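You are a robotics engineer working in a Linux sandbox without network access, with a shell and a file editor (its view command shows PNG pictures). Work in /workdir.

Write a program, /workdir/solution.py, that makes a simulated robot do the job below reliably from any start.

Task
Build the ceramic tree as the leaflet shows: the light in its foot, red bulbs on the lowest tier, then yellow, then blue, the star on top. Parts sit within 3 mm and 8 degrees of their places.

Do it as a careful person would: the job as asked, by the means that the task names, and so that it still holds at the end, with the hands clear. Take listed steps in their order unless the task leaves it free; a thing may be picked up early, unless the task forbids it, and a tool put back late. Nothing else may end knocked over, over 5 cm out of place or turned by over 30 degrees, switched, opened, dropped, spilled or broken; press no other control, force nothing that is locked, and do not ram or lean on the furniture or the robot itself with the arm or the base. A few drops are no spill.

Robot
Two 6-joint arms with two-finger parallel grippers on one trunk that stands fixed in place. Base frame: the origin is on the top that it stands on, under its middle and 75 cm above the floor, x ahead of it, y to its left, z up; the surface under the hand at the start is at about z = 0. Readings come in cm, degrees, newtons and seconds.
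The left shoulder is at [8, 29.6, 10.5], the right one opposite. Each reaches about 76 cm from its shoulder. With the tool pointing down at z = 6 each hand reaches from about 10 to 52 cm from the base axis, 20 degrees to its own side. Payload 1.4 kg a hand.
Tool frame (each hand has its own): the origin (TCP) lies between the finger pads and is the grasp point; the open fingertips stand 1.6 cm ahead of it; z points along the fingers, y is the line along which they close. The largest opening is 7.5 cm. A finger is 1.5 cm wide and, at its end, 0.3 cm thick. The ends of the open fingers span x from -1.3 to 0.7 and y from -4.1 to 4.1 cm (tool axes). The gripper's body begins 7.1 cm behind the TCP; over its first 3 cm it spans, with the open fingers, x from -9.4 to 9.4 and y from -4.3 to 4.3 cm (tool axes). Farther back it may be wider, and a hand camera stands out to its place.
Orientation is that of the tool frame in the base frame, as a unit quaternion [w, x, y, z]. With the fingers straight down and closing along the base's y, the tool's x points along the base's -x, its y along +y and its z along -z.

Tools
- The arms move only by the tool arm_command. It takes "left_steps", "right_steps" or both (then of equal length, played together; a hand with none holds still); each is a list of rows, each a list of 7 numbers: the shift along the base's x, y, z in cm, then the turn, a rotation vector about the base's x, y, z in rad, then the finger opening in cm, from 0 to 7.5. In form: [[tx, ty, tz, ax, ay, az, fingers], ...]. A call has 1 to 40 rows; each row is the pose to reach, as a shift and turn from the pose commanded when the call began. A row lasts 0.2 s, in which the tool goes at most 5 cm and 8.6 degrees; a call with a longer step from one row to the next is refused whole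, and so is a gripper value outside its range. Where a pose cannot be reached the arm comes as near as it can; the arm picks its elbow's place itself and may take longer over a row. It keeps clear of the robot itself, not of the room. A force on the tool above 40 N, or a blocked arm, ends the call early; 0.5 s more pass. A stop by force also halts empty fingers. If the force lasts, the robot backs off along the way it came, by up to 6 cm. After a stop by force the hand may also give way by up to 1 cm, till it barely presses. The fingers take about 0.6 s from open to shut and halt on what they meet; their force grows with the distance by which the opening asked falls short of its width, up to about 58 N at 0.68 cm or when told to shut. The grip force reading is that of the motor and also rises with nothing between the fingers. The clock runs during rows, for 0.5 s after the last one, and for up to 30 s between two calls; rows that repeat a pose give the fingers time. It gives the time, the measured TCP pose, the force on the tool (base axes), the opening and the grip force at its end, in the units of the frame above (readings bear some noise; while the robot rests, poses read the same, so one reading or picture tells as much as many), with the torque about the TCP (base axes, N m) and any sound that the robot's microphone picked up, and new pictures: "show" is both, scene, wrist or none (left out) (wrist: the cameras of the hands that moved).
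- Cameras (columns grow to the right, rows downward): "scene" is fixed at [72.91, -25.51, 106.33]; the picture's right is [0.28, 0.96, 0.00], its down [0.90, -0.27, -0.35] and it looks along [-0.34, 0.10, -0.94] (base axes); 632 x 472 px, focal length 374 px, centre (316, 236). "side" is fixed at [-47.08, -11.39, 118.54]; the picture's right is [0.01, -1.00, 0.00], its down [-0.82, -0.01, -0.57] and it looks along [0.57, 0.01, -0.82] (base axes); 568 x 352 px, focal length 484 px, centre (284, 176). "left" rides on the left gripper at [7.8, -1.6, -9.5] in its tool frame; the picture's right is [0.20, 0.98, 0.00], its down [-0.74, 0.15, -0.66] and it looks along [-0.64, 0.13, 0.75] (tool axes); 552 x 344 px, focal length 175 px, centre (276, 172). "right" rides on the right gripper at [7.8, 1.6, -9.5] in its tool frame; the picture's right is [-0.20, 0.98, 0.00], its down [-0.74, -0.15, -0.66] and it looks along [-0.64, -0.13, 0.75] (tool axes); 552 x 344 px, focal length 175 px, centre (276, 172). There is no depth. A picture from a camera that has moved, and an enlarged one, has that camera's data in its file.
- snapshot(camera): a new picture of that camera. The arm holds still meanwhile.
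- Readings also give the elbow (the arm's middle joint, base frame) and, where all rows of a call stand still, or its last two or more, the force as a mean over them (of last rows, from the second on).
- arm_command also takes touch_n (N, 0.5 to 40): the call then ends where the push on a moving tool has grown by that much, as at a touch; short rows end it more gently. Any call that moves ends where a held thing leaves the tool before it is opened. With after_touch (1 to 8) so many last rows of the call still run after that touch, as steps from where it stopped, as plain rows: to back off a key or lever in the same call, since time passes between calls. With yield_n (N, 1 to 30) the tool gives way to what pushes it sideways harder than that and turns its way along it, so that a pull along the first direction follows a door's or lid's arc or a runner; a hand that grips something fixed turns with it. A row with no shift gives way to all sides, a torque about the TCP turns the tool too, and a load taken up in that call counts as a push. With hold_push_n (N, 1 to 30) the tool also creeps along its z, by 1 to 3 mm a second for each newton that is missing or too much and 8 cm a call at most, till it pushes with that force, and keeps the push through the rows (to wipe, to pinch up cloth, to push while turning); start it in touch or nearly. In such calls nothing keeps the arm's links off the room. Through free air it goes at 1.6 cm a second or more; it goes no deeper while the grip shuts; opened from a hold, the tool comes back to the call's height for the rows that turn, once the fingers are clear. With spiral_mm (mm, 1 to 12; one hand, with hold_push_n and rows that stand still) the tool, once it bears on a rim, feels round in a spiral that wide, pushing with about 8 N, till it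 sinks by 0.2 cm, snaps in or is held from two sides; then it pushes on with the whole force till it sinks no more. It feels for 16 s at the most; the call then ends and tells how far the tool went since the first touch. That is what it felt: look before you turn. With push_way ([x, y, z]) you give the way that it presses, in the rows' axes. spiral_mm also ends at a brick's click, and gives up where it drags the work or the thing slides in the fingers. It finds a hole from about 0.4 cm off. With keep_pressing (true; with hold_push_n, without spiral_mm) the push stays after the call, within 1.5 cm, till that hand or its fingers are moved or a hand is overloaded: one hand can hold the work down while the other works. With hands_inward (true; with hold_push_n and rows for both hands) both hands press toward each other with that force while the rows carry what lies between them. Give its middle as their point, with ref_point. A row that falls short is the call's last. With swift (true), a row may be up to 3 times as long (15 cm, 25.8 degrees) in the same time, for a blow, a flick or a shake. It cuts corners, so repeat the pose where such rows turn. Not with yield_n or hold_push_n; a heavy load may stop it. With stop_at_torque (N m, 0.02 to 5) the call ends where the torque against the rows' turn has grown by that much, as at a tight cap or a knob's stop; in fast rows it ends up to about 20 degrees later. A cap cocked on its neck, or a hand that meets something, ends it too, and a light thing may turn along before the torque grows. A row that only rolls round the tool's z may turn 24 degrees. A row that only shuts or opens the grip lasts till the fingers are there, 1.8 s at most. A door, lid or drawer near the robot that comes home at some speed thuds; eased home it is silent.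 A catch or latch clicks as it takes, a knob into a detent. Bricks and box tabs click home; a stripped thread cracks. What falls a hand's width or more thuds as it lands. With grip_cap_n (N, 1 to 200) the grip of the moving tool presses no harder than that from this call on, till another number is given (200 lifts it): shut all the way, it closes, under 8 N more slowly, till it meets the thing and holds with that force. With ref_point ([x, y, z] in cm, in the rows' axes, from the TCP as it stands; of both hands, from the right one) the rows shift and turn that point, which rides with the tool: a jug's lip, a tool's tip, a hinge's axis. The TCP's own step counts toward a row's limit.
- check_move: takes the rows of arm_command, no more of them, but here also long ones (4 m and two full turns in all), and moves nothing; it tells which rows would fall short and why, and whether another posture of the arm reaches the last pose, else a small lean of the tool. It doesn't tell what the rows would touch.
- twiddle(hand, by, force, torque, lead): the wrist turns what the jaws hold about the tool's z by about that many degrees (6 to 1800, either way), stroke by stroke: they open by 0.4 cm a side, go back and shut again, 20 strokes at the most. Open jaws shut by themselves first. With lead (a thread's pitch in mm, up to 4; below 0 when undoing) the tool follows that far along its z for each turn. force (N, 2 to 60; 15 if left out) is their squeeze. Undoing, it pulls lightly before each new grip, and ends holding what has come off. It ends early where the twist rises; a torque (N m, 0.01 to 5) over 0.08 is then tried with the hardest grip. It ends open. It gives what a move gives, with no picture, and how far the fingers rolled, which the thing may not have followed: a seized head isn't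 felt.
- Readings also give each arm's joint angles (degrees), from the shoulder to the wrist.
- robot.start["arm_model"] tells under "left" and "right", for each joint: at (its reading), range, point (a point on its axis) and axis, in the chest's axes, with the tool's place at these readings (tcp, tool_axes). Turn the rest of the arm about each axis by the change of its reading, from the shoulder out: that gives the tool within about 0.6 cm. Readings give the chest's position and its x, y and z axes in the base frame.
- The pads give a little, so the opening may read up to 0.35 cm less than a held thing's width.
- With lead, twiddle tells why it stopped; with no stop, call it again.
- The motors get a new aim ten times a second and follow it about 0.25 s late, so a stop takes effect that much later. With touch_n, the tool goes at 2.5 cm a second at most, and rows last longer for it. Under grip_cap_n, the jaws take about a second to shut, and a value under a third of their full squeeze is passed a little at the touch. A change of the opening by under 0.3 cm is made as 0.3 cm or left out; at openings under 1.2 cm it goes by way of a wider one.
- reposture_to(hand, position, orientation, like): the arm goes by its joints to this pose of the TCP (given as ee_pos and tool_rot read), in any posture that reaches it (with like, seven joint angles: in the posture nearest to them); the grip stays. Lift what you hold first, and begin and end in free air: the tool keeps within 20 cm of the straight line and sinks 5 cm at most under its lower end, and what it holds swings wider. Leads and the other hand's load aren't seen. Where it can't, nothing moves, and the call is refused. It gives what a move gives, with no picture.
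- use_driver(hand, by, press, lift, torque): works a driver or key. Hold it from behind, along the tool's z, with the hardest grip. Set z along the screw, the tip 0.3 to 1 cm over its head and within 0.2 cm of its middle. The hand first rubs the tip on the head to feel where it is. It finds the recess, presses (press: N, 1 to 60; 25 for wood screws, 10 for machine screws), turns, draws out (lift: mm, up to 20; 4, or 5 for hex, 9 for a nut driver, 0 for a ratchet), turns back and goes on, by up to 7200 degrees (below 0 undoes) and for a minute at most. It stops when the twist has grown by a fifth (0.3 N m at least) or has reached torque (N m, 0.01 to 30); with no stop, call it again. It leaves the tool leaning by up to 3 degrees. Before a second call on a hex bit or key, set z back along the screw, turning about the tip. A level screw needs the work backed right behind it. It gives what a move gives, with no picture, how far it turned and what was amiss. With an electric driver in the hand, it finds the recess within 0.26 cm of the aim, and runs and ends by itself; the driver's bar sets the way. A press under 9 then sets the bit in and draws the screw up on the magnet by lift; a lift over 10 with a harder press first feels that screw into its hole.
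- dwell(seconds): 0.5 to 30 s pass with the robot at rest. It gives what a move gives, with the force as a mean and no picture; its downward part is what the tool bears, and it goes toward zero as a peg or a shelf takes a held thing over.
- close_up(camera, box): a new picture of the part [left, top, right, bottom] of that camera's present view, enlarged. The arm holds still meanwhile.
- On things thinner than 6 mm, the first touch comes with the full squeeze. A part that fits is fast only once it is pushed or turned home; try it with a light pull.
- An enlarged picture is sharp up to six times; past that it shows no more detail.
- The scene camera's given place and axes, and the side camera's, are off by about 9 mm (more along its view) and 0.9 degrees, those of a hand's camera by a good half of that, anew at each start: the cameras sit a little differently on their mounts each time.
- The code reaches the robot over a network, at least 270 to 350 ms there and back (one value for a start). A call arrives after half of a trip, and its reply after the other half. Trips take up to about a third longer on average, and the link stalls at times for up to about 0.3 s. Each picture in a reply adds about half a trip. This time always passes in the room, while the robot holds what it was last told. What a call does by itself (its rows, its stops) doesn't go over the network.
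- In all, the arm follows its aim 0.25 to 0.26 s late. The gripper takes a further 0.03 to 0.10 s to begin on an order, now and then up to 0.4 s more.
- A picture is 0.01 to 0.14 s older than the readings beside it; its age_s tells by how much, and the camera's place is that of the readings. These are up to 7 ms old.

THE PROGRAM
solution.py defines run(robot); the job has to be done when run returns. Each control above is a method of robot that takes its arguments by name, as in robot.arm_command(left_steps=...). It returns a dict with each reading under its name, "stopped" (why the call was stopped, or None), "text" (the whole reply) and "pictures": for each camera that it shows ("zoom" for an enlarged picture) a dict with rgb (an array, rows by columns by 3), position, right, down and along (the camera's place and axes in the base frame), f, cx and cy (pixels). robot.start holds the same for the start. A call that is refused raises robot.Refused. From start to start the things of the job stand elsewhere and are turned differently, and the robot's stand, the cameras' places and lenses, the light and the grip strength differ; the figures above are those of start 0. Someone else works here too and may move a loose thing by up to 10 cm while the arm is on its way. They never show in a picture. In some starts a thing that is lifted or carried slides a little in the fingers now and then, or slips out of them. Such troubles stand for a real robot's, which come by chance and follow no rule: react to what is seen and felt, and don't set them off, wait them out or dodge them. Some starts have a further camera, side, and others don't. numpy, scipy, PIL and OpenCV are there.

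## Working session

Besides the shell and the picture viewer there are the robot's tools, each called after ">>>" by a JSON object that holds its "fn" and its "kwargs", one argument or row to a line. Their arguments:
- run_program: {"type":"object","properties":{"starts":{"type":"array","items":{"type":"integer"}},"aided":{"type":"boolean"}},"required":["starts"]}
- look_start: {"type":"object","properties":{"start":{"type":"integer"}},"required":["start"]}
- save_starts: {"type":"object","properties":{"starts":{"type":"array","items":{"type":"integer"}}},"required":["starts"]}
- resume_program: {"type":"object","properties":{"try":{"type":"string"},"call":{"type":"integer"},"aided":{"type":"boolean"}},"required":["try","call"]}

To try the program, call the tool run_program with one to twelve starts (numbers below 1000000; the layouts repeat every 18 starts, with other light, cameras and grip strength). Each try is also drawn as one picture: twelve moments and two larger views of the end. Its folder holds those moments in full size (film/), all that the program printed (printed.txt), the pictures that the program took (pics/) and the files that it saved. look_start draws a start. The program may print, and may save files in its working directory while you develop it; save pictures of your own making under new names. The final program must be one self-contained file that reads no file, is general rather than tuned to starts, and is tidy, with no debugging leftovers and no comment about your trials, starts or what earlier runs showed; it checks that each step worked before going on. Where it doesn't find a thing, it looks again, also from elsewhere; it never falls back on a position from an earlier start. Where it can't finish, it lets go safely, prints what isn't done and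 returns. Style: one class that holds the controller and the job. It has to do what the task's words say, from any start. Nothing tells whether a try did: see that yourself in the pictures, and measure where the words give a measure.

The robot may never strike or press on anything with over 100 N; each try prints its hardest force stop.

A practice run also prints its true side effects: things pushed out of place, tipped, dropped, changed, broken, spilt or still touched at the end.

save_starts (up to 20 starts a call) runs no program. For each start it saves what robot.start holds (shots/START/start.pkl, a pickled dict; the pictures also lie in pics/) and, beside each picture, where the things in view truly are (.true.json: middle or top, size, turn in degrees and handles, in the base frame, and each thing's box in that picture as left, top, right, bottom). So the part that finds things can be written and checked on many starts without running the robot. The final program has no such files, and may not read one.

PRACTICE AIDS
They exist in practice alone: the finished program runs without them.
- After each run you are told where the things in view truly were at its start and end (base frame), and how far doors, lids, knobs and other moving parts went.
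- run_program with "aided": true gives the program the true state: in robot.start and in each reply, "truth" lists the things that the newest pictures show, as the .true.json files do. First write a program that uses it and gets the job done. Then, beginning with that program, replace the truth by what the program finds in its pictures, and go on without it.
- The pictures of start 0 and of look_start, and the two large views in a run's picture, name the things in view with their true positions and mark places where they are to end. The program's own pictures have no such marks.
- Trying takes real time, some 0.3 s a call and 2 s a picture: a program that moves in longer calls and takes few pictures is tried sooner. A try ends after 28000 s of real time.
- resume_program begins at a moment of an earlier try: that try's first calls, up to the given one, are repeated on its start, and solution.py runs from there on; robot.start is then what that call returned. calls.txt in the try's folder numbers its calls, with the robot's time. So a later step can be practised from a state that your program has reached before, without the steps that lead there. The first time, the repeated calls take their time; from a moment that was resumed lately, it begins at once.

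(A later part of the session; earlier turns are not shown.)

```bash
cd /workdir; cat dev/p1_geom.py dev/p2_things.py
```

```text
"""Builds the ceramic tree of the leaflet with two soft arms and their cameras.

Every part is a set of convex solids whose outline is fitted to the pictures.  One
Kalman filter holds the places of the parts together with the errors of the arms and
cameras, so that a held part can be steered into its seat by sight.  Lengths are in cm.
"""
import itertools
from types import SimpleNamespace

import cv2
import numpy as np
from scipy.spatial import ConvexHull
from scipy.spatial.transform import Rotation

DEG = np.pi / 180
X, Y, Z = np.eye(3)


# ---------------------------------------------------------------- rigid motions

def shift(x=0.0, y=0.0, z=0.0):
    """Translations as 4x4 matrices; the arguments may be arrays."""
    place = np.stack(np.broadcast_arrays(x, y, z), -1)
    out = np.tile(np.eye(4), place.shape[:-1] + (1, 1))
    out[..., :3, 3] = place
    return out


def turn(axis, angle):
    """Rotations about axis 0, 1 or 2 as 4x4 matrices; the angle may be an array."""
    a, b = (axis + 1) % 3, (axis + 2) % 3
    out = np.tile(np.eye(4), np.shape(angle) + (1, 1))
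    out[..., a, a] = out[..., b, b] = np.cos(angle)
    out[..., b, a] = np.sin(angle)
    out[..., a, b] = -np.sin(angle)
    return out


def inverse(pose):
    out = pose.copy()
    out[..., :3, :3] = np.swapaxes(pose[..., :3, :3], -1, -2)
    out[..., :3, 3:] = -out[..., :3, :3] @ pose[..., :3, 3:]
    return out


def apply(pose, points):
    """Points (n, 3) carried by one pose or by each of many."""
    return np.asarray(points, float) @ np.swapaxes(pose[..., :3, :3], -1, -2) + pose[..., None, :3, 3]


def motion(twist):
    """The pose of a rotation vector followed by a translation."""
    out = shift(*twist[3:])
    out[:3, :3] = Rotation.from_rotvec(twist[:3]).as_matrix()
    return out


def twist_of(pose):
    return np.r_[Rotation.from_matrix(pose[:3, :3]).as_rotvec(), pose[:3, 3]]


def adjoint(pose):
    """Carries a twist from the pose's own frame into the outer one."""
    out = np.kron(np.eye(2), pose[:3, :3])
    out[3:, :3] = np.cross(pose[:3, 3], pose[:3, :3].T).T
    return out


def length(vectors):
    return np.linalg.norm(vectors, axis=-1)


def wrap(angle, period=2 * np.pi):
    return (angle + period / 2) % period - period / 2


def yaw_of(pose):
    return np.arctan2(pose[..., 1, 0], pose[..., 0, 0])


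def attitude(heading, tilt):
    """The tool pointing down, then tilted toward the heading; its camera trails behind."""
    return turn(2, heading) @ turn(1, np.pi - np.asarray(tilt))


# ---------------------------------------------------------------- arm kinematics

UPPER_ARM, FOREARM, FOREARM_RISE, WRIST = 26.4, 24.5, 6.0, 7.4
SHOULDER, FLANGE = (2.0, 0.0, 10.5), (16.63, 0.0, -4.4)
JOINT_RANGE = np.array([[-145, -60, 14.5, -88, -88, -118], [145, 118, 160, 88, 88, 118]]) * DEG
JOINT_AXES = ((2, 1), (1, 1), (1, 1), (1, 1), (2, -1), (0, 1))
JOINT_LAG = np.array([0.2, 0.38, 0.46, 0.32, 0.27, 0.26]) * DEG


def links(base, joints):
    """Frames of the six joints and of the tool, shaped (..., 7, 4, 4)."""
    steps = (shift(*base), shift(*SHOULDER), shift(z=UPPER_ARM) @ turn(1, -np.pi / 2),
             shift(FOREARM, 0, FOREARM_RISE), shift(WRIST), shift())
    frames, frame = [], np.eye(4)
    for k, (step, (axis, sign)) in enumerate(zip(steps, JOINT_AXES)):
        frame = frame @ step @ turn(axis, sign * joints[..., k])
        frames.append(frame)
    frames.append(frame @ shift(*FLANGE) @ turn(1, np.pi / 2))
    return np.stack(frames, -3)


def tool_pose(base, joints):
    return links(base, joints)[..., 6, :, :]


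def solve_joints(base, pose):
    """Elbow-up joint angles for tool poses; a pose out of reach gives a straight elbow."""
    flange = pose @ turn(1, -np.pi / 2) @ inverse(shift(*FLANGE))
    centre = flange[..., :3, 3] - base
    swing = np.arctan2(centre[..., 1], centre[..., 0])
    local = turn(2, -swing) @ flange
    side = -np.arcsin(np.clip(local[..., 1, 0], -1, 1))
    pitch = np.arctan2(-local[..., 2, 0], local[..., 0, 0])
    rest = turn(2, side) @ turn(1, -pitch) @ local
    out = length(centre[..., :2]) - WRIST * np.cos(pitch) - SHOULDER[0]
    up = centre[..., 2] + WRIST * np.sin(pitch) - SHOULDER[2]
    span, lower = np.hypot(out, up), np.hypot(FOREARM, FOREARM_RISE)

    def corner(a, b, opposite):
        return np.arccos(np.clip((a * a + b * b - opposite * opposite) / (2 * a * b), -1, 1))

    shoulder = np.arctan2(out, up) - corner(UPPER_ARM, span, lower)
    elbow = np.pi - corner(UPPER_ARM, lower, span) + np.arctan2(FOREARM_RISE, FOREARM)
    wrist = wrap(pitch - shoulder - elbow + np.pi / 2)
    return np.stack([swing, shoulder, elbow, wrist, side, np.arctan2(rest[..., 2, 1], rest[..., 1, 1])], -1)


def joint_margin(joints):
    return np.minimum(joints - JOINT_RANGE[0], JOINT_RANGE[1] - joints).min(-1)


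def spaced(base, path, step, angle):
    """Joint angles along a path such that the tool goes at most step cm and that angle between two."""
    run = np.r_[0, np.cumsum(abs(np.diff(path, axis=0)).max(1) + 1e-9)]
    marks = np.linspace(0, run[-1], 20 + int(run[-1] / (2 * DEG)))
    poses = tool_pose(base, np.stack([np.interp(marks, run, column) for column in np.transpose(path)], 1))
    moves = inverse(poses[:-1]) @ poses[1:]
    effort = np.maximum(length(moves[:, :3, 3]) / step, Rotation.from_matrix(moves[:, :3, :3]).magnitude() / angle)
    effort = np.r_[0, np.cumsum(effort + 1e-9)]
    marks = np.interp(np.linspace(0, effort[-1], int(effort[-1]) + 2), effort, marks)
    return np.stack([np.interp(marks, run, column) for column in np.transpose(path)], 1)


# ---------------------------------------------------------------- convex solids

def solid(corners, paint=None, blur=0.02, axis=None):
    """The hull of some corners.  A painted solid's outline is tracked, true to within blur.

    axis is the (x, y) of the upright line about which a round solid looks the same when turned.
    """
    corners = np.asarray(corners, float)
    centre = (corners.min(0) + corners.max(0)) / 2
    planes = np.unique(ConvexHull(corners).equations.round(5), axis=0)
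    return SimpleNamespace(corners=corners, planes=planes, centre=centre, paint=paint, blur=blur, axis=axis,
                           radius=length(corners - centre).max())


def lathe(profile, paint=None, blur=0.02, at=(0.0, 0.0), sides=28):
    """A solid of revolution about z from (radius, height) pairs."""
    angles = (np.arange(sides) + 0.5) * 2 * np.pi / sides
    grow = np.sqrt(2) if sides == 4 else 1 + (np.pi / sides) ** 2 / 3
    return solid([(at[0] + r * grow * np.cos(a), at[1] + r * grow * np.sin(a), z)
                  for r, z in profile for a in angles], paint, blur, None if sides == 4 else at)


def disc(radius, z, paint, blur=0.02, **shape):
    return lathe([(radius, z - 0.01), (radius, z)], paint, blur, **shape)


def box(xs, ys, zs, paint=None, blur=0.02):
    return solid(list(itertools.product(xs, ys, zs)), paint, blur)


def rod(start, end, radius):
    cube = np.array(list(itertools.product((-0.6, 0.6), repeat=3)))
    ball = radius * np.vstack([cube, np.eye(3), -np.eye(3)])
    return solid(np.vstack([ball + start, ball + end]))


def cast(eye, rays, scene):
    """How far along each ray the first solid of the scene [(pose, solids)] lies, and its paint."""
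    depth, paint = np.full(len(rays), np.inf), np.full(len(rays), '', object)
    units = rays / length(rays)[:, None]
    for pose, solids in scene:
        origin, local = (eye - pose[:3, 3]) @ pose[:3, :3], units @ pose[:3, :3]
        for piece in solids:
            toward = piece.centre - origin
            near = np.flatnonzero(toward @ toward - (local @ toward) ** 2 < piece.radius ** 2)
            if not len(near):
                continue
            slope = local[near] @ piece.planes[:, :3].T
            reach = -(piece.planes[:, :3] @ origin + piece.planes[:, 3]) / np.where(slope == 0, 1e-12, slope)
            enter = np.where(slope < 0, reach, -np.inf).max(1)
            hit = (enter > 0) & (enter < np.where(slope < 0, np.inf, reach).min(1)) & (enter < depth[near])
            depth[near[hit]], paint[near[hit]] = enter[hit], piece.paint
    return depth, paint


# ---------------------------------------------------------------- outlines in pictures

# Weights on red, green and blue that make a paint brighter than what lies around it.
PAINTS = {'red': (1.0, -1.25, 0.0), 'yellow': (0.5, 0.4, -1.5), 'blue': (-0.7, -0.3, 1.1),
          'green': (-1.2, 1.2, 0.0), 'white': (0.0, 0.0, 1.0), 'dark': (-0.45, -0.35, -0.2),
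          'grey': (-1.2, 0.0, 1.6), 'crease': (0.6, 0.9, 0.5)}


def project(picture, points):
    """Pixels of points given in the camera's frame."""
    return picture['f'] * points[..., :2] / np.maximum(points[..., 2:], 1e-3) + (picture['cx'], picture['cy'])


def unproject(picture, pixels):
    flat = (np.asarray(pixels, float) - (picture['cx'], picture['cy'])) / picture['f']
    return np.concatenate([flat, np.ones_like(flat[..., :1])], -1)


def in_frame(picture, pixels, border=0.0):
    size = np.array(picture['rgb'].shape[1::-1])
    return ((pixels > border) & (pixels < size - border)).all(-1)


def sample(image, pixels):
    """Bilinear look-up at an (n, m, 2) array of pixels."""
    return cv2.remap(image, (pixels - 0.5).astype(np.float32), None, cv2.INTER_LINEAR,
                     borderMode=cv2.BORDER_REPLICATE)


def outline(picture, pose, solids, scene):
    """The visible outline of painted solids at a pose; pose and scene are in the camera's frame."""
    rows = []
    for number, piece in enumerate(solids):
        corners = apply(pose, piece.corners)
        if piece.paint is None or corners[:, 2].min() < 1:
            continue
        pixels = project(picture, corners)
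        first = cv2.convexHull(pixels.astype(np.float32), returnPoints=False)[:, 0]
        second = np.roll(first, -1)
        sides = pixels[second] - pixels[first]
        run = np.r_[0, np.cumsum(length(sides))]
        count = int(np.clip(run[-1] / 5, 8, 70))
        along = (np.arange(count) + 0.5) * run[-1] / count
        k = np.searchsorted(run, along) - 1
        share = (along - run[k]) / (run[k + 1] - run[k])
        point = piece.corners[first[k]] + share[:, None] * (piece.corners[second[k]] - piece.corners[first[k]])
        normal = sides[k, ::-1] * (1, -1) / length(sides[k])[:, None]
        lever = point[:, :2] if piece.axis is None else np.tile(piece.axis, (count, 1))
        rows.append(np.c_[point, normal, np.full(count, number), lever])
    rows = np.vstack(rows) if rows else np.empty((0, 8))
    paint = np.array([piece.paint for piece in solids], object)[rows[:, 5].astype(int)]
    points = apply(pose, rows[:, :3])
    pixels = project(picture, points)
    beside = pixels + rows[:, 3:5] * np.maximum(1.0, 0.06 * picture['f'] / points[:, 2:])
    depth, behind = cast(np.zeros(3), unproject(picture, beside), scene + [(pose, solids)])
    keep = in_frame(picture, pixels, 3) & (depth > length(points) - 0.25) & ((behind != paint) | (paint == 'crease'))
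    rows, paint = rows[keep], paint[keep]
    return SimpleNamespace(points=rows[:, :3], normals=rows[:, 3:5], levers=rows[:, 6:], pixels=pixels[keep],
                           paint=paint, scale=picture['f'] / points[keep, 2], unsigned=paint == 'crease',
                           blur=np.array([piece.blur for piece in solids])[rows[:, 5].astype(int)],
                           weights=np.array([PAINTS[p] for p in paint]).reshape(-1, 3))


def find_edges(image, edge, reach):
    """For each outline point the offset in pixels of the best step along its normal, and its height."""
    steps = np.arange(-np.ceil(reach.max()) - 2, np.ceil(reach.max()) + 2.1, 0.5)
    along = edge.normals[:, ::-1] * (1, -1)
    places = edge.pixels[:, None] + edge.normals[:, None] * steps[:, None]
    colours = sum(sample(image, places + side * along[:, None]) for side in (-1, 0, 1)) / 3
    profile = np.einsum('nkc,nc->nk', colours, edge.weights)
    fall = profile[:, :-4] - profile[:, 4:]
    fall[edge.unsigned] = abs(fall[edge.unsigned])
    steps = steps[2:-2]
    peak = (fall[:, 1:-1] >= fall[:, :-2]) & (fall[:, 1:-1] >= fall[:, 2:])
    best = (np.sqrt(np.maximum(fall[:, 1:-1], 0)) * peak
            * np.exp(-0.7 * (steps[1:-1] / reach[:, None]) ** 2)).argmax(1) + 1
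    before, height, after = (fall[np.arange(len(best)), best + k] for k in (-1, 0, 1))
    fine = np.clip(0.5 * (before - after) / np.minimum(before - 2 * height + after, -1e-6), -0.5, 0.5)
    return steps[best] + 0.5 * fine, height


def edge_rates(picture, pose, edge, directions=None):
    """Pixels by which each outline point moves along its normal per unit twist of the body."""
    directions = edge.normals if directions is None else np.tile(directions, (len(edge.points), 1))
    points = apply(pose, edge.points)
    pull = np.c_[directions, -(directions * points[:, :2]).sum(1) / points[:, 2]] * edge.scale[:, None]
    pull = pull @ pose[:3, :3]
    spin = edge.levers[:, 0] * pull[:, 1] - edge.levers[:, 1] * pull[:, 0]
    return np.c_[np.cross(edge.points, pull)[:, :2], spin, pull]


def sweep_outline(picture, pose, spread, solids, scene, planes):
    """Tries poses on a grid within the spread (a covariance); gives the best and its score.

    planes keeps the smoothed colour planes of the picture from one call to the next.
    """
    edge = outline(picture, pose, solids, scene)
    if len(edge.points) < 10:
        return pose, 0.0
    values, vectors = np.linalg.eigh(spread)
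    root = vectors * np.sqrt(np.maximum(values, 0))
    flow = np.stack([edge_rates(picture, pose, edge, way) @ root for way in np.eye(2)], 1)
    values, vectors = np.linalg.eigh(np.einsum('nia,nib->ab', flow, flow) / len(flow))
    root, flow, sigma = root @ vectors, flow @ vectors, np.sqrt(np.maximum(values, 1e-9))
    finest = 1.4 ** np.round(np.log(max(1.0, 0.13 * edge.scale.mean())) / np.log(1.4))
    centre, limits = np.zeros(6), np.where(sigma > 0.1 * sigma[-1], 3.6 * sigma, 0)
    while True:
        step = finest
        while np.prod(2 * np.floor(limits / step) + 1) > 5000:
            step *= 1.4
        counts = (limits / step).astype(int)
        grid = centre + (np.indices(2 * counts + 1).reshape(6, -1).T - counts) * step / sigma
        grid = grid[(grid ** 2).sum(1) < max(14, centre @ centre + 1)]
        total, count = np.zeros(len(grid)), 6.0
        for paint in set(edge.paint):
            if (paint, step) not in planes:
                plane = picture['rgb'].astype(np.float32) @ np.float32(PAINTS[paint])
                planes[paint, step] = cv2.GaussianBlur(plane, (0, 0), 0.6 * step)
            some = np.flatnonzero(edge.paint == paint)
            some = some[::1 + len(some) // 60]
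            places = edge.pixels[some, None] + np.swapaxes(flow[some] @ grid.T, 1, 2)
            inner, outer = (sample(planes[paint, step], places + side * step * edge.normals[some, None])
                            for side in (-1.4, 1.4))
            total += np.tanh((abs(inner - outer) if paint == 'crease' else inner - outer) / 50).sum(0)
            count += len(some)
        score = total / count - 0.01 * (grid ** 2).sum(1)
        centre, limits = grid[score.argmax()], np.minimum(limits, 1.2 * step)
        if step == finest:
            return pose @ motion(root @ centre), score.max()


def fit_outline(picture, pose, expected, spread, solids, scene):
    """Refines a pose on the picture's edges, held by a prior (expected pose, covariance).

    Gives the pose, the picture's information matrix on it, the share of the outline that
    met an edge and the number of outline points; None where too little of it is in view.
    """
    image = cv2.GaussianBlur(picture['rgb'].astype(np.float32), (0, 0), 0.6)
    for width in (0.3, 0.18, 0.1, 0.06):
        edge = outline(picture, pose, solids, scene)
        if len(edge.points) < 10:
            return None
        noise = np.hypot(0.35, edge.blur * edge.scale)
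        reach = 1.0 + np.hypot(width, 2 * edge.blur) * edge.scale
        offsets, height = find_edges(image, edge, reach)
        rates, start = edge_rates(picture, pose, edge), twist_of(inverse(expected) @ pose)
        step = np.zeros(6)
        for tolerance in (reach / 2, reach / 4 + noise, 1.5 * noise, 1.5 * noise):
            weight = np.clip(height / 20, 0, 1) / noise ** 2 / (1 + ((offsets - rates @ step) / tolerance) ** 2) ** 2
            information = 0.25 * (rates.T * weight) @ rates
            pull = 0.25 * (rates.T * weight) @ (offsets + rates @ start)
            step = spread @ np.linalg.solve(np.eye(6) + information @ spread, pull) - start
        pose = pose @ motion(step)
    met = (abs(offsets - rates @ step) < 2.5 * noise) & (height > 10)
    return SimpleNamespace(pose=pose, information=information, count=len(met),
                           share=np.average(met, weights=np.where(edge.unsigned, 0.4, 1.0)))


def colour_masks(rgb):
    """Where each of the parts' colours shows."""
    red, green, blue = cv2.split(cv2.GaussianBlur(rgb.astype(np.float32), (0, 0), 0.7))
    return {'green': (green > 1.06 * red + 2) & (green > blue),
            'white': (blue > 0.78 * red) & (blue > 100) & (red > 0.95 * green),
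            'yellow': (blue < 0.45 * green) & (green > 0.62 * red) & (red > 80),
            'red': (red > 1.75 * green) & (red > 75),
            'blue': (blue > 1.25 * red + 4) & (blue > 1.1 * green + 4)}


def white_balance(rgb):
    """Gains that give the table's wood its usual colour."""
    pixels = rgb.reshape(-1, 3)[::7].astype(float)
    wood = pixels[(pixels[:, 0] > 1.12 * pixels[:, 1]) & (pixels[:, 0] > 1.5 * pixels[:, 2]) & (pixels[:, 0] > 80)]
    return (190, 158, 111) / np.median(wood, 0) if len(wood) > 500 else np.ones(3)


def blobs(mask):
    """The convex outlines of a mask's patches, largest first."""
    closed = cv2.morphologyEx(mask.astype(np.uint8), cv2.MORPH_CLOSE, np.ones((3, 3)))
    _, labels, stats, _ = cv2.connectedComponentsWithStats(closed)
    for label in 1 + np.argsort(-stats[1:, 4])[:40]:
        left, top, width, height, area = stats[label]
        if area >= 14:
            inside = np.argwhere(labels[top:top + height, left:left + width] == label)[:, ::-1] + (left, top)
            yield hull_of((hull_of(inside)[:, None] + [(0, 0.5), (1, 0.5), (0.5, 0), (0.5, 1)]).reshape(-1, 2))


def hull_of(pixels):
    return cv2.convexHull(np.float32(pixels))[:, 0]


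def middle_of(hull):
    moments = cv2.moments(hull)
    return np.float32([moments['m10'], moments['m01']]) / max(moments['m00'], 1e-9)


def likeness(first, second):
    """The overlap of two convex outlines laid middle on middle, from 0 to 1."""
    common = cv2.intersectConvexConvex(first - middle_of(first), second - middle_of(second))[0]
    return common / (cv2.contourArea(first) + cv2.contourArea(second) - common)


# ---------------------------------------------------------------- the things

SPIGOT, SOCKET_TOP, PEG, BOARD_TOP = 1.6, 1.89, 1.07, 1.7
WALL, TABLE_DEPTH = 21.0, 80.0
GAPE = 1.6
QUARTER = np.pi / 2
TURNS = np.arange(24) * np.pi / 12
LYING = shift(z=0.6) @ turn(1, QUARTER) @ shift(z=-1.8)


def model(solids, colour=None, **traits):
    """A kind of thing.  Traits of a part: the height of the fingertips on it (grip), its width
    and the force there, how deep it goes into its seat, and the turn after which its grip repeats."""
    corners = np.vstack([piece.corners for piece in solids])
    tinted = [piece.corners for piece in solids if piece.paint in (colour, 'grey', 'crease')]
    traits = {'period': 0, 'parting': GAPE, 'pegged': False, 'seats': {}, 'rests': shift()[None], **traits}
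    return SimpleNamespace(solids=solids, corners=corners, colour=colour, tinted=np.vstack(tinted) if colour else None,
                           height=corners[:, 2].max(), radius=length(corners[:, :2]).max(), **traits)


def spigot(half, foot):
    top = foot + SPIGOT
    return [lathe([(half, foot), (half, top - 0.22), (half - 0.22, top)], 'crease', 0.05, sides=4),
            disc(half + 0.04, top - 0.24, 'crease', 0.05, sides=4)]


def tier(profile, half, ring, phase, bulb_kind, next_kind):
    top = profile[-1][1]
    places = ring * np.c_[np.cos(phase + TURNS[::6]), np.sin(phase + TURNS[::6])]
    solids = [lathe([(profile[0][0] - 0.35, 0)] + profile, 'green', 0.1)] + spigot(half, top)
    for at in places:
        solids += [lathe([(0.78, 0.1), (0.78, SOCKET_TOP - 0.14)], at=at, sides=12),
                   lathe([(0.78, SOCKET_TOP - 0.14), (0.64, SOCKET_TOP)], 'white', at=at),
                   disc(0.275, SOCKET_TOP - 0.09, 'dark', at=at)]
    return model(solids, 'green', grip=top + 0.3, width=2 * half, force=40, depth=SPIGOT, period=QUARTER,
                 rests=turn(2, TURNS[:6]),
                 seats={bulb_kind: shift(*places.T, SOCKET_TOP - PEG), next_kind: shift(z=[top])})


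def peg(colour):
    return lathe([(0.146, 0), (0.231, 0.16), (0.231, PEG)], colour)


def bulb(colour):
    return model([peg(colour), lathe([(0.6, PEG), (0.6, 2.27), (0.47, 2.87), (0.08, 3.7)], colour)], colour,
                 grip=PEG + 0.25, width=1.2, force=20, depth=PEG, parting=0.6, pegged=True,
                 rests=np.concatenate([shift()[None], turn(2, TURNS) @ LYING]))


def star():
    solids = [peg('yellow'), lathe([(0.52, 0.95), (0.52, 2.5)], 'yellow')]
    for angle in np.arange(5) * 72 * DEG:
        kite = [(r * np.sin(angle + side), 2.95 + r * np.cos(angle + side))
                for r, side in ((0, 0), (1.98, 0), (0.94, -36 * DEG), (0.94, 36 * DEG))]
        solids.append(solid([(x, y, z) for x, z in kite for y in (-0.36, 0.36)], 'yellow', 0.03))
    return model(solids, 'yellow', grip=2.65, width=0.72, force=20, depth=1.0, period=np.pi, pegged=True,
                 rests=shift(z=BOARD_TOP - 1.0) @ turn(2, TURNS[:12]))


def board():
    """The peg board; the star's hole is its origin."""
    holes = np.array([(0, 0)] + list(itertools.product(4.6 + 3.7 * np.arange(4), (-3.7, 0, 3.7))))
    return model([box((-2.6, 18.3), (-5.7, 5.7), (0, BOARD_TOP))]
                 + [disc(0.29, BOARD_TOP + 0.01, 'dark', 0.03, at=at) for at in holes], holes=holes)


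def leaflet():
    """The leaning sheet with its green drawings, and the wall behind it."""
    sheet = turn(1, 32 * DEG)
    drawings = np.array([(-5.2, 22.5, 2.1), (-15.1, 21.2, 2.0), (15.1, 13.0, 2.3), (5.0, 12.4, 2.0), (-5.1, 11.8, 2.2),
                         (-15.1, 11.2, 2.0), (15.1, 2.8, 1.9), (-5.1, 4.2, 2.2), (-15.2, 4.5, 3.3)])
    face = apply(sheet, list(itertools.product([0], (-21, 21), (0, 29.7))))
    solids = [solid(np.vstack([face, [(17, -21, 0), (17, 21, 0)]])), box((WALL, 60), (-200, 200), (0, 200))]
    solids += [solid(apply(sheet @ shift(-0.05, y, z) @ turn(1, QUARTER), disc(r, 0, None).corners), 'green', 0.3)
               for y, z, r in drawings]
    paper = list(itertools.product([0], (-19.7, -10.3, 0, 10.3, 19.7), (2.5, 12, 21))) + [(0, 5, 6.5), (0, 5, 24.5)]
    return model(solids, green=apply(sheet, np.c_[np.zeros(9), drawings[:, :2]]), white=apply(sheet, paper),
                 neither=np.vstack([apply(sheet, [(0, 15, 22)]), [(-2, y, 0) for y in range(-18, 19, 9)]]))


MODELS = {
    'foot': model([lathe([(6.6, 0), (6.6, 1.21)]), lathe([(6.6, 1.21), (4.28, 2.21)], 'white'),
                   lathe([(4.28, 2.21), (3.89, 4.0)], 'dark'), disc(3.87, 4.01, 'crease', 0.05),
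                   disc(1.57, 5.61, 'crease', 0.05)] + spigot(2.28, 4.0), 'white',
                  grip=4.3, width=4.56, force=50, depth=0, period=QUARTER,
                  seats={'light': shift(z=[4.4]), 'large tier': shift(z=[4.0])}),
    'light': model([lathe([(1.5, 0), (1.5, 2.08)], 'grey'), disc(1.5, 2.09, 'crease'),
                    lathe([(0.79, 2.08), (0.58, 2.34), (0.15, 2.6)], 'yellow', 0.05)], 'white',
                   grip=1.3, width=3.0, force=25, depth=1.2),
    'large tier': tier([(6.81, 0.36), (4.36, 4.4)], 1.79, 7.16, QUARTER / 2, 'red bulb', 'medium tier'),
    'medium tier': tier([(5.41, 0.21), (4.68, 1.8), (3.37, 4.0)], 1.38, 5.75, 0, 'yellow bulb', 'small tier'),
    'small tier': tier([(4.1, 0.17), (3.52, 1.8), (2.49, 3.6)], 1.02, 4.455, QUARTER / 2, 'blue bulb', 'tip'),
    'tip': model([lathe([(2.63, 0), (2.88, 0.6), (2.29, 1.8), (1.2, 3.5)], 'green', 0.1),
                  lathe([(0.89, 3.5), (0.89, 5.0), (0.79, 5.1)], 'crease'), disc(0.29, 5.01, 'dark')], 'green',
                 grip=3.95, width=1.78, force=30, depth=SPIGOT, seats={'star': shift(z=[4.1])}),
    'red bulb': bulb('red'), 'yellow bulb': bulb('yellow'), 'blue bulb': bulb('blue'),
    'star': star(), 'board': board(), 'leaflet': leaflet()}

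# The leaflet's steps: which kind of part goes onto which.
STEPS = [(guest, host) for host in MODELS for guest in MODELS[host].seats]


# ---------------------------------------------------------------- the robot's shape

# A finger by stations along it: z, x of its front and back edge, thickness.
FINGER = np.array([(1.21, 0.74, -0.28, 0.28), (1.0, 0.72, -0.55, 0.32), (-0.05, 0.7, -1.7, 0.53),
                   (-1.44, 0.74, -2.84, 0.76), (-5.4, 0.73, -6.04, 2.42)])
PINCH = np.array([0.15, 0.0, 0.8])
GRIPPER = [box((-9.4, 0.8), (-4.6, 4.6), (-8.5, -5.4)), rod((-4.4, 0, -9), (-4.4, 0, -19), 3.6)]
LIMBS = [[lathe([(5.0, 0), (5.0, 14)], sides=8)], [rod((0, 0, 0), (0, 0, UPPER_ARM), 4.2)],
         [rod((0, 0, 0), (4, 0, FOREARM_RISE), 4.2), rod((4, 0, FOREARM_RISE), (FOREARM, 0, FOREARM_RISE), 3.8)],
         [rod((0, 0, 0), (WRIST, 0, 0), 4.5)]]
STAND = [lathe([(4.8, 0), (4.8, 5.5)], sides=12), rod((0, 0, 5), (-19, 0, 59), 2.8),
         rod((-16, -4, 68), (-16, 4, 68), 7.0)] + [box((2.4, 9.6), (y - 10, y + 10), (0, 0.6)) for y in (-30, 30)]


def fingers(opening):
    return [solid([(x, side * (opening / 2 + y), z) for z, front, back, thickness in stations
                   for x in (front, back) for y in (0.028 - 0.043 * z, thickness)], 'dark', blur)
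            for side in (-1, 1) for stations, blur in ((FINGER[:4], 0.02), (FINGER[3:], 0.05))]


def hand_balls(opening, lens):
    """Balls (x, y, z, radius) that cover the hand, the bulky parts with some room to spare."""
    finger = [(0.6, 1.07, 0.14), (-0.2, 1.07, 0.14), (0.55, 0.55, 0.2), (-0.85, 0.5, 0.2), (0.45, -0.05, 0.27),
              (-1.45, -0.1, 0.27), (0.35, -1.44, 0.4), (-1.05, -1.44, 0.4), (-2.45, -1.44, 0.4), (0.1, -3.0, 0.8),
              (-1.7, -3.2, 0.8), (-3.5, -3.2, 0.8), (-0.2, -4.8, 1.2), (-2.6, -4.8, 1.2), (-5.0, -4.9, 1.2)]
    return np.array([(x, side * (opening / 2 + r), z, r) for x, z, r in finger for side in (-1, 1)]
                    + [(x, y, -7.0, 2.1) for x in (-7.9, -4.4, -0.7) for y in (-3.2, 0, 3.2)]
                    + [(-4.4, 0, z, 4.6) for z in (-10.5, -14, -18)]
                    + [(*(lens + (0.4, 0, -0.5)), 2.1), (4.0, lens[1] / 2, -10.5, 1.8)])


def limb_balls(frames):
    """Centres of balls of 5.5 cm radius along the upper arm, the forearm and the wrist."""
    return np.concatenate([apply(frames[:, 1], np.outer((12, 19, UPPER_ARM), Z)),
                           apply(frames[:, 2], [(x, 0, FOREARM_RISE) for x in (4, 11, 18, FOREARM)]),
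                           frames[:, None, 4, :3, 3]], 1)


def part_balls(part):
    """Balls that fill a part, in its own frame."""
    radius = min(part.radius, 1.2)
    reach = part.radius - radius
    rings = [(r * np.cos(a), r * np.sin(a), radius, radius)
             for r, angles in ((reach, TURNS[::2]), (reach / 2, TURNS[::4])) if r > 0.5 for a in angles]
    return np.array(rings + [(0, 0, z, radius) for z in (radius, part.height - radius)])


def gaps(centres, radii, pose, solids, horizon):
    """For each row of balls the least gap to some solids, up to the horizon."""
    local = apply(inverse(pose), centres)
    least = np.full(local.shape[:-1], float(horizon))
    for piece in solids:
        rough = length(local - piece.centre) - piece.radius - radii
        near = rough < least
        if near.any():
            exact = (local[near] @ piece.planes[:, :3].T + piece.planes[:, 3]).max(1) - radii[near.nonzero()[-1]]
            least[near] = np.minimum(least[near], np.maximum(rough[near], exact))
    return least.min(-1)


def grasp(part, pose, tilt):
    """The tool's poses on a part at some poses, tilted from the part's axis about the line along which it closes."""
    tips = np.array([(x, 0, z) for z, *edges, _ in FINGER[:3] for x in edges])
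    hold = attitude(0, tilt) @ shift(*-PINCH)
    tool = pose @ shift(z=part.grip - apply(hold, tips)[..., 2].min(-1)) @ hold
    floor = apply(pose, part.corners)[..., 2].min(-1) + 0.17
    return shift(z=np.maximum(floor - apply(tool, tips)[..., 2].min(-1), 0)) @ tool
```

```bash
cd /workdir; cat dev/p3_filter.py dev/p4_vision.py
```

```text
# ---------------------------------------------------------------- the builder

SLOTS = 56
LEG = 6.0
TILTS = np.arange(-90, 91, 7.5) * DEG
JOINT_OFFSET = np.array([1.2, 1.5, 1.5, 3.0, 1.5, 3.0]) * DEG
JOINT_PLAY = 0.12 * DEG
GROUND = np.array([(x, y, 1.0) for x in range(-8, 86, 4) for y in range(-72, 73, 4)])


def spread_of(tilt, yaw, across, along):
    """The covariance of a twist from deviations in degrees and cm, about and along x, y and z."""
    return np.diag([tilt * DEG, tilt * DEG, yaw * DEG, across, across, along]) ** 2


def picture_pose(picture):
    pose = shift(*picture['position'])
    pose[:3, :3] = Rotation.from_matrix(np.c_[picture['right'], picture['down'], picture['along']]).as_matrix()
    return pose


def reading_pose(reply, name):
    pose = shift(*reply[name + '_ee_pos'])
    pose[:3, :3] = Rotation.from_quat(np.roll(reply[name + '_tool_rot'], -1)).as_matrix()
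    return pose


class TreeBuilder:
    """Keeps an estimate of the scene, steers the arms by it and does the job.

    A step that goes wrong raises RuntimeError; the job then recovers and plans anew.
    """

    def __init__(self, robot):
        self.robot = robot
        self.spread = np.zeros((6 * SLOTS, 6 * SLOTS))
        self.arms, self.cameras, self.things = [], [], []
        self.dice = np.random.default_rng(0)
        self.places = [(6.0, -30.0), (6.0, 30.0)]
        for name, side in (('left', 1), ('right', -1)):
            self.add_arm(name, side)
        for name, picture in robot.start['pictures'].items():
            arm = next((arm for arm in self.arms if arm.name == name), None)
            given = inverse(reading_pose(robot.start, name)) @ picture_pose(picture) if arm else picture_pose(picture)
            camera = self.add(self.cameras, given, spread_of(0.4, 0.4, 0.4, 0.8) * (1 if arm else 3.5), arm,
                              name=name, given=given.copy(), picture=picture, gains=white_balance(picture['rgb']))
            if arm:
                arm.camera = camera
                self.read_picture(arm, picture)

    # ------------------------------------------------------------ the estimate

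    def add(self, group, pose, spread, parent=None, **traits):
        """Takes a body into the filter; its pose is told in its parent's frame."""
        taken = {body.slot + k for body in self.arms + self.cameras + self.things for k in range(body.own.shape[1])}
        slot = min(set(range(6 * SLOTS)) - taken)
        body = SimpleNamespace(slot=slot, pose=pose, parent=parent, own=np.eye(6, len(spread)), **traits)
        self.spread[self.span(body)] = self.spread[:, self.span(body)] = 0
        self.loosen(body, spread)
        group.append(body)
        return body

    def add_arm(self, name, side):
        base = np.array([6.0, 30.0 * side, 0.0])
        reading = solve_joints(base, reading_pose(self.robot.start, name))
        arm = self.add(self.arms, None, np.diag(np.r_[JOINT_OFFSET, [JOINT_PLAY] * 6] ** 2), name=name, base=base,
                       errors=np.zeros(12), reading=reading, command=reading.copy(), held=None, rest=reading,
                       sag=np.zeros(6), opening=self.robot.start[name + '_grip_width'],
                       sums=np.eye(6, 7) * (0, 0, 0, 0.1, 0.1, 0.1, 0))
        self.read(arm, self.robot.start)

    def add_thing(self, kind, pose, spread):
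        return self.add(self.things, pose, spread, kind=kind, model=MODELS[kind], solids=MODELS[kind].solids,
                        seat=None, sightings=0, failures=0)

    def forget(self, thing):
        for guest in self.guests(thing):
            self.forget(guest)
        self.things.remove(thing)

    def guests(self, host):
        return [thing for thing in self.things if thing.parent is host]

    def root(self, thing):
        """The thing at the bottom of a stack."""
        return self.root(thing.parent) if thing.parent in self.things else thing

    def one(self, kind):
        """The best known thing of a kind, or None."""
        return max((thing for thing in self.things if thing.kind == kind), default=None,
                   key=lambda thing: (thing.seat is not None, len(self.guests(thing)), thing.sightings))

    @staticmethod
    def span(body):
        return slice(body.slot, body.slot + body.own.shape[1])

    def world(self, body):
        return np.eye(4) if body is None else self.world(body.parent) @ body.pose

    def rates(self, body):
        """How a body's pose, in its own frame, depends on the filter's errors."""
        if body is None:
            return np.zeros((6, 6 * SLOTS))
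        rates = adjoint(inverse(body.pose)) @ self.rates(body.parent)
        rates[:, self.span(body)] += body.own
        return rates

    def relation(self, frame, body):
        """A body's pose in another's frame, with its rates and its covariance."""
        pose = inverse(self.world(frame)) @ self.world(body)
        rates = self.rates(body) - adjoint(inverse(pose)) @ self.rates(frame)
        return pose, rates, rates @ self.spread @ rates.T

    def loosen(self, body, spread):
        self.spread[self.span(body), self.span(body)] += spread

    def nudge(self, body, twist):
        """Moves a body's estimate; its errors turn along with its frame."""
        step = motion(twist)
        body.pose = body.pose @ step
        back = np.kron(np.eye(2), step[:3, :3].T)
        self.spread[self.span(body)] = back @ self.spread[self.span(body)]
        self.spread[:, self.span(body)] = self.spread[:, self.span(body)] @ back.T

    def absorb(self, rates, spread, change, information):
        """The Kalman step, from the change that a picture has made to one relative pose."""
        cross = self.spread @ rates.T
        step = cross @ np.linalg.solve(spread, change)
        self.spread -= cross @ np.linalg.solve(np.eye(6) + information @ spread, information) @ cross.T
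        self.spread = (self.spread + self.spread.T) / 2
        for arm in self.arms:
            arm.errors += step[self.span(arm)]
            self.refresh(arm)
        for body in self.cameras + self.things:
            self.nudge(body, step[self.span(body)])

    def rehome(self, thing, parent, pose, kept, spread):
        """Hands a thing over to a new parent at a new pose; the kept projection of its error stays."""
        rates = kept @ self.relation(parent, thing)[1]
        self.spread[self.span(thing)] = rates @ self.spread
        self.spread[:, self.span(thing)] = self.spread @ rates.T
        thing.parent, thing.pose = parent, pose
        self.loosen(thing, spread)

    def refresh(self, arm):
        arm.joints = arm.reading + arm.errors[:6] + arm.errors[6:]
        arm.frames = links(arm.base, arm.joints)
        arm.pose = arm.frames[6]
        axes = np.array([sign * frame[:3, axis] for frame, (axis, sign) in zip(arm.frames, JOINT_AXES)])
        arm.own = np.tile(adjoint(inverse(arm.pose)) @ np.c_[axes, np.cross(arm.frames[:6, :3, 3], axes)].T, 2)

    def track(self, arm, pose):
        """Takes in a reading of the tool; the farther a joint has moved, the less its error is known."""
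        reading = solve_joints(arm.base, pose)
        moved = abs(reading - arm.reading)
        kept = np.r_[np.ones(6), np.exp(-(moved + 0.2 * moved.max()) / (4 * DEG))]
        self.spread[self.span(arm)] *= kept[:, None]
        self.spread[:, self.span(arm)] *= kept
        self.loosen(arm, np.diag(np.r_[[moved.max() * (0.06 * DEG) ** 2] * 6, (1 - kept[6:] ** 2) * JOINT_PLAY ** 2]))
        arm.reading, arm.errors = reading, arm.errors * kept
        self.refresh(arm)

    def read(self, arm, reply):
        arm.told, arm.width = reading_pose(reply, arm.name), reply[arm.name + '_grip_width']
        arm.solids = fingers(max(arm.width, 0.0)) + GRIPPER
        self.track(arm, arm.told)

    def read_picture(self, arm, picture):
        """Takes in a hand camera's place, which is steadier than the tool's reading but off by a constant shift."""
        seen, rows = picture_pose(picture), np.c_[arm.told[:3, :3], np.eye(3)]
        arm.sums += rows.T @ np.c_[rows, seen[:3, 3] - arm.told[:3, 3]]
        arm.camera.given[:3, 3], offset = np.linalg.solve(arm.sums[:, :6], arm.sums[:, 6]).reshape(2, 3)
        self.track(arm, shift(*-offset) @ seen @ inverse(arm.camera.given))

    # ------------------------------------------------------------ seeing

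    def scene(self, frame=None, without=()):
        """All that may hide something, as (pose, solids) in a body's frame."""
        back = inverse(self.world(frame))
        scene = [(self.world(body), body.solids) for body in self.things + self.arms if body not in without]
        scene += [pair for arm in self.arms for pair in zip(arm.frames, LIMBS)] + [(np.eye(4), STAND)]
        return [(back @ pose, solids) for pose, solids in scene]

    def shoot(self, camera, centre=None, zoom=1.0):
        """A new picture, enlarged about a pixel of the camera's whole view."""
        size = np.array(camera.picture['rgb'].shape[1::-1])
        if zoom > 1.1:
            half = size / zoom / 2
            centre = np.clip(centre, half, size - half)
            corners = [int(value) for value in np.r_[centre - half, centre + half].round()]
            picture = self.robot.close_up(camera=camera.name, box=corners)['pictures']['zoom']
        else:
            picture = self.robot.snapshot(camera=camera.name)['pictures'][camera.name]
        if camera.parent:
            self.read_picture(camera.parent, picture)
        return SimpleNamespace(camera=camera, picture=picture, planes={})

    def in_sight(self, view, points, border=0.0, without=()):
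        """Which points of the world show in a picture, at least border cm from its edge."""
        local = apply(inverse(self.world(view.camera)), points)
        room = border * view.picture['f'] / np.maximum(local[:, 2:], 1.0)
        free = cast(np.zeros(3), local, self.scene(view.camera, without))[0] > length(local)
        return free & (local[:, 2] > 1) & in_frame(view.picture, project(view.picture, local), room)

    def sights(self, view, body):
        """What a fit of a body needs: its expected pose with rates and covariance, its solids and the scene."""
        expected, rates, spread = self.relation(view.camera, body)
        distance = length(expected[:3, 3])
        ray = expected[:3, 3] @ expected[:3, :3] / distance
        spread = spread + spread_of(0.25, 0.25, 0.012, 0.012)
        spread[3:, 3:] += (0.003 * distance) ** 2 * np.outer(ray, ray)
        sharp = view.picture['f'] / distance > 15
        solids = [piece for piece in body.solids if sharp or piece.paint != 'crease']
        return SimpleNamespace(expected=expected, rates=rates, spread=spread, solids=solids, sharp=sharp,
                               scene=self.scene(view.camera, [body]))

    def settle(self, view, body, sights, pose):
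        """Fits a body from a pose near the true one and lets the filter learn from it.

        True where the picture bears it out, False where it doesn't, None where too little shows.
        """
        fit = fit_outline(view.picture, pose, sights.expected, sights.spread, sights.solids, sights.scene)
        if fit is None:
            return None
        change = twist_of(inverse(sights.expected) @ fit.pose)
        if fit.share < 0.62 or change @ np.linalg.solve(sights.spread, change) > 40:
            return False
        self.absorb(sights.rates, sights.spread, change, fit.information)
        return True

    def locate(self, view, body):
        """Looks for a known body within its uncertainty; the answer is that of settle."""
        sights = self.sights(view, body)
        spread, turns = sights.spread, [0.0]
        if spread[2, 2] > (9 * DEG) ** 2:
            turns = np.arange(-45, 45, 11.25) * DEG
            turns = turns[turns ** 2 < 7 * spread[2, 2]] if sights.sharp or body.kind != 'foot' else [0.0]
            spread = spread - np.outer(spread[2], spread[2]) * (1 - (4 * DEG) ** 2 / spread[2, 2]) / spread[2, 2]
        tries = [(*sweep_outline(view.picture, sights.expected @ turn(2, angle), spread, sights.solids,
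                                 sights.scene, view.planes), angle) for angle in turns]
        pose, _, angle = max(tries, key=lambda found: found[1] - 0.01 * abs(found[2]))
        if angle:
            self.nudge(self.root(body), angle * np.eye(6)[2])
            sights = self.sights(view, body)
        found = self.settle(view, body, sights, pose)
        if angle and not found:
            self.nudge(self.root(body), -angle * np.eye(6)[2])
        return found

    def follow_up(self, view, thing):
        """Locates a thing that matters now, allowing that it may have been shifted or have slid."""
        found, root = self.locate(view, thing), self.root(thing)
        if found is False:
            before = self.spread.copy()
            self.loosen(root, spread_of(8, 4, 0.3, 0.3) if root.parent else self.resting_spread(root, 0.6))
            found = self.locate(view, thing)
            if not found:
                self.spread = before
        return found

    def study(self, view, targets=()):
        """Updates all that a picture shows, big things first; tells whether the targets were found."""
        found, back = [], inverse(self.world(view.camera))
        for thing in sorted(self.things, key=lambda thing: (thing not in targets, -thing.model.radius)):
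            if thing in targets:
                found.append(self.follow_up(view, thing))
                thing.sightings += bool(found[-1])
            elif thing in self.things and thing.kind != 'leaflet':
                self.review(view, thing, apply(back @ self.world(thing), [Z * thing.model.height / 2])[0])
        self.discover(view)
        return all(found)

    def review(self, view, thing, middle):
        """Updates a bystander, or drops it where it plainly isn't any more."""
        scale = view.picture['f'] / max(middle[2], 1.0)
        if middle[2] < 3 or scale < 3 or not in_frame(view.picture, project(view.picture, middle), -scale * thing.model.radius):
            return
        doubt = np.sqrt(np.trace(self.relation(view.camera, thing)[2][3:, 3:]))
        if doubt > 1.0 + thing.model.radius:
            return
        found = self.locate(view, thing)
        thing.sightings += bool(found)
        if found is False and thing.parent is None and not self.guests(thing) and scale > 5:
            axis = apply(self.world(thing), np.outer((0.2, 0.6, 1.0), Z) * thing.model.height)
            if self.in_sight(view, axis, thing.model.radius + doubt, [thing]).all():
                self.forget(thing)

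    @staticmethod
    def resting_spread(thing, across):
        """The doubt about a thing that rests somewhere, free to have moved across the table."""
        upright, leaning = thing.pose[2, 2] > 0.9, thing.pose[2, 3] > 0.3
        yaw = 0.1 if upright and not thing.model.period else 12
        tilt = 5 if leaning else 0.15 if thing.model.radius > 1 else 1
        carry = adjoint(inverse(thing.pose) @ shift(*thing.pose[:3, 3]))
        return carry @ spread_of(tilt, yaw, across, 0.12 if leaning else 0.02) @ carry.T

    def on_table(self, points, margin=0.0):
        """Which points lie before the wall and within an arm's length."""
        near = np.min([length(points[:, :2] - arm.base[:2]) for arm in self.arms], 0) < 85
        sheet = self.one('leaflet')
        if sheet is None:
            return near
        depth = apply(inverse(sheet.pose), points)[:, 0]
        return near & (depth < WALL - margin) & (depth > WALL - TABLE_DEPTH + margin)

    def discover(self, view):
        """Takes the coloured patches that nothing known accounts for as new things."""
        for colour, mask in colour_masks(view.picture['rgb'] * view.camera.gains).items():
            hulls = [hull for hull in blobs(mask) if in_frame(view.picture, hull, 2).all()]
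            for hull in hulls:
                eye = self.world(view.camera)
                pixels = (hull[::1 + len(hull) // 8] * 2 + middle_of(hull)) / 3
                rays = unproject(view.picture, pixels) @ eye[:3, :3].T
                if (rays[:, 2] > -0.15 * length(rays)).any():
                    continue
                ground = eye[:3, 3] - rays * eye[2, 3] / rays[:, 2:]
                if not self.on_table(ground).any():
                    continue
                depth, paint = cast(eye[:3, 3], rays, self.scene(without=[self.one('board')]))
                if np.mean(depth < length(ground - eye[:3, 3])) < 0.3:
                    self.recognise(view, colour, hull)
        if self.one('board') is None and self.one('star'):
            self.find_board(view, self.one('star'))

    def guesses(self, view, colour, hull):
        """The kinds and poses whose outline is most like a patch, as (likeness, kind, pose)."""
        eye, board = self.world(view.camera), self.one('board')
        ray = eye[:3, :3] @ unproject(view.picture, middle_of(hull))
        guesses = []
        for kind, part in MODELS.items():
            for rest in part.rests if part.colour == colour else ():
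                middle = apply(rest, part.tinted).mean(0)
                pose = shift(*(eye[:3, 3] + ray * (middle[2] - eye[2, 3]) / ray[2] - middle)) @ rest
                if board and kind != 'star' and gaps(pose[None, :3, 3], np.zeros(1), board.pose, board.solids[:1], 1) <= 0.01:
                    rise = BOARD_TOP - (PEG if part.depth == PEG and rest[2, 2] > 0.9 else 0)
                    pose = shift(*(ray * rise / ray[2])) @ pose
                shadow = hull_of(project(view.picture, apply(inverse(eye) @ pose, part.tinted)))
                offset = unproject(view.picture, middle_of(shadow)) @ eye[:3, :3].T
                height = pose[2, 3] - rest[2, 3] + middle[2] - eye[2, 3]
                pose = shift(*(ray / ray[2] - offset / offset[2]) * height) @ pose
                guesses.append((likeness(hull, shadow), kind, pose))
        guesses.sort(key=lambda guess: -guess[0])
        return [guess for guess in guesses[:6] if guess[0] > max(0.5, guesses[0][0] - 0.15)]

    def recognise(self, view, colour, hull):
        back, scene, best = inverse(self.world(view.camera)), self.scene(view.camera), None
        for overlap, kind, pose in self.guesses(view, colour, hull):
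            probe = SimpleNamespace(pose=pose, model=MODELS[kind])
            solids = [piece for piece in probe.model.solids if piece.paint != 'crease']
            found, score = sweep_outline(view.picture, back @ pose, self.resting_spread(probe, 0.2), solids, scene,
                                         view.planes)
            score += overlap + 0.05 * pose[2, 2]
            if best is None or score > best[0]:
                best = score, kind, probe, found
        if best is None or len(self.things) > SLOTS - 10:
            return
        _, kind, probe, found = best
        for other in self.things:
            doubt = np.sqrt(np.trace(self.relation(view.camera, other)[2][3:, 3:])) if other.kind == kind else -np.inf
            if length(self.world(other)[:3, 3] - probe.pose[:3, 3]) < 1.0 + 2 * doubt:
                return
        thing = self.add_thing(kind, probe.pose, self.resting_spread(probe, 4.0))
        sights = self.sights(view, thing)
        sights.solids = [piece for piece in sights.solids if piece.paint != 'crease']
        if not self.settle(view, thing, sights, found):
            return self.forget(thing)
        self.places.append(thing.pose[:2, 3])
        if kind == 'foot':
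            self.loosen(thing, spread_of(0, 30, 0, 0))

    def find_leaflet(self, view):
        """Tries each green patch as each of the leaflet's drawings, with the sheet turned every way."""
        eye, sheet = self.world(view.camera), MODELS['leaflet']
        masks = colour_masks(view.picture['rgb'] * view.camera.gains)
        rays = [eye[:3, :3] @ unproject(view.picture, middle_of(hull)) for hull in blobs(masks['green'])]
        poses = [shift(*(eye[:3, 3] + ray * (mark[2] - eye[2, 3]) / ray[2])) @ turn(2, np.arange(-120, 120, 3) * DEG)
                 @ shift(*-mark) for ray in rays if ray[2] < -0.1 for mark in sheet.green]
        poses = np.concatenate(poses + [shift(2 * TABLE_DEPTH)[None]])
        poses = poses[inverse(poses)[:, 0, 3] < -10]

        def share(mask, marks):
            pixels = project(view.picture, apply(inverse(eye) @ poses, marks))
            return (np.sqrt(sample(cv2.blur(np.float32(mask), (3, 3)), pixels)) * in_frame(view.picture, pixels)).mean(1)

        pale = cv2.erode(np.uint8(masks['white'] | masks['green']), np.ones((3, 3)))
        score = (share(masks['green'], sheet.green) * share(masks['white'], sheet.white)
                 * (1 - share(pale, sheet.neither)) ** 0.5)
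        best = poses[score.argmax()]
        rivals = (length(poses[:, :3, 3] - best[:3, 3]) > 6) | (abs(wrap(yaw_of(poses) - yaw_of(best))) > 15 * DEG)
        if score.max() > max(0.33, 1.4 * score[rivals].max(initial=0)):
            self.locate(view, self.add_thing('leaflet', best, spread_of(1.5, 3, 1.5, 0.7)))

    def find_board(self, view, star):
        """Seeks the pattern of holes that lies around the star."""
        board, best = MODELS['board'], (0.3, None)
        if star.parent or star.pose[2, 2] < 0.9:
            return
        back, scene = inverse(self.world(view.camera)), self.scene(view.camera)
        for angle in np.arange(-1, 2) * 10 * DEG:
            for side in (-QUARTER, QUARTER):
                pose = shift(*star.pose[:2, 3]) @ turn(2, yaw_of(star.pose) + side + angle)
                found, score = sweep_outline(view.picture, back @ pose, spread_of(0.1, 3, 0.2, 0.05), board.solids,
                                             scene, view.planes)
                if score > best[0]:
                    best = score, found, pose
        if best[1] is not None:
            thing = self.add_thing('board', best[2], spread_of(0.1, 8, 3, 0.05))
            if not self.settle(view, thing, self.sights(view, thing), best[1]):
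                return self.forget(thing)
            for other in [other for other in self.things if other.kind.endswith('bulb') and other.parent is None]:
                if gaps(other.pose[None, :3, 3], np.zeros(1), thing.pose, board.solids[:1], 2) < 1:
                    self.forget(other)

    def survey(self):
        """Goes over the table with the fixed cameras, tile by tile; gives the views."""
        views = []
        for camera in [camera for camera in self.cameras if camera.parent is None]:
            local = apply(inverse(camera.pose), GROUND[self.on_table(GROUND)])
            pixels = project(camera.picture, local)
            left = in_frame(camera.picture, pixels, 2) & (local[:, 2] > 0)
            zoom = np.clip(9 * np.median(local[:, 2]) / camera.picture['f'], 1.2, 4)
            half = np.array(camera.picture['rgb'].shape[1::-1]) / zoom / 2
            covers = (abs(pixels[:, None] - pixels) < 0.8 * half).all(-1)
            while left.sum() > 8:
                best = covers[:, left].sum(1).argmax()
                left &= ~covers[best]
                views.append(self.shoot(camera, pixels[best], zoom))
                self.study(views[-1])
        return views

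    def look(self, arm, targets, points=None, margin=1.0):
        """Studies a picture of the hand's camera, enlarged to hold some points (or the whole view)."""
        camera, centre, zoom = arm.camera, None, 1.0
        if points is not None:
            local = apply(inverse(self.world(camera)), points)
            pixels = project(camera.picture, local)
            room = margin * camera.picture['f'] / np.maximum(local[:, 2:], 3)
            low, high = (pixels - room).min(0), (pixels + room).max(0)
            centre, zoom = (low + high) / 2, min(4.0, *(camera.picture['rgb'].shape[1::-1] / (high - low)))
        return self.study(self.shoot(camera, centre, zoom), targets)
```

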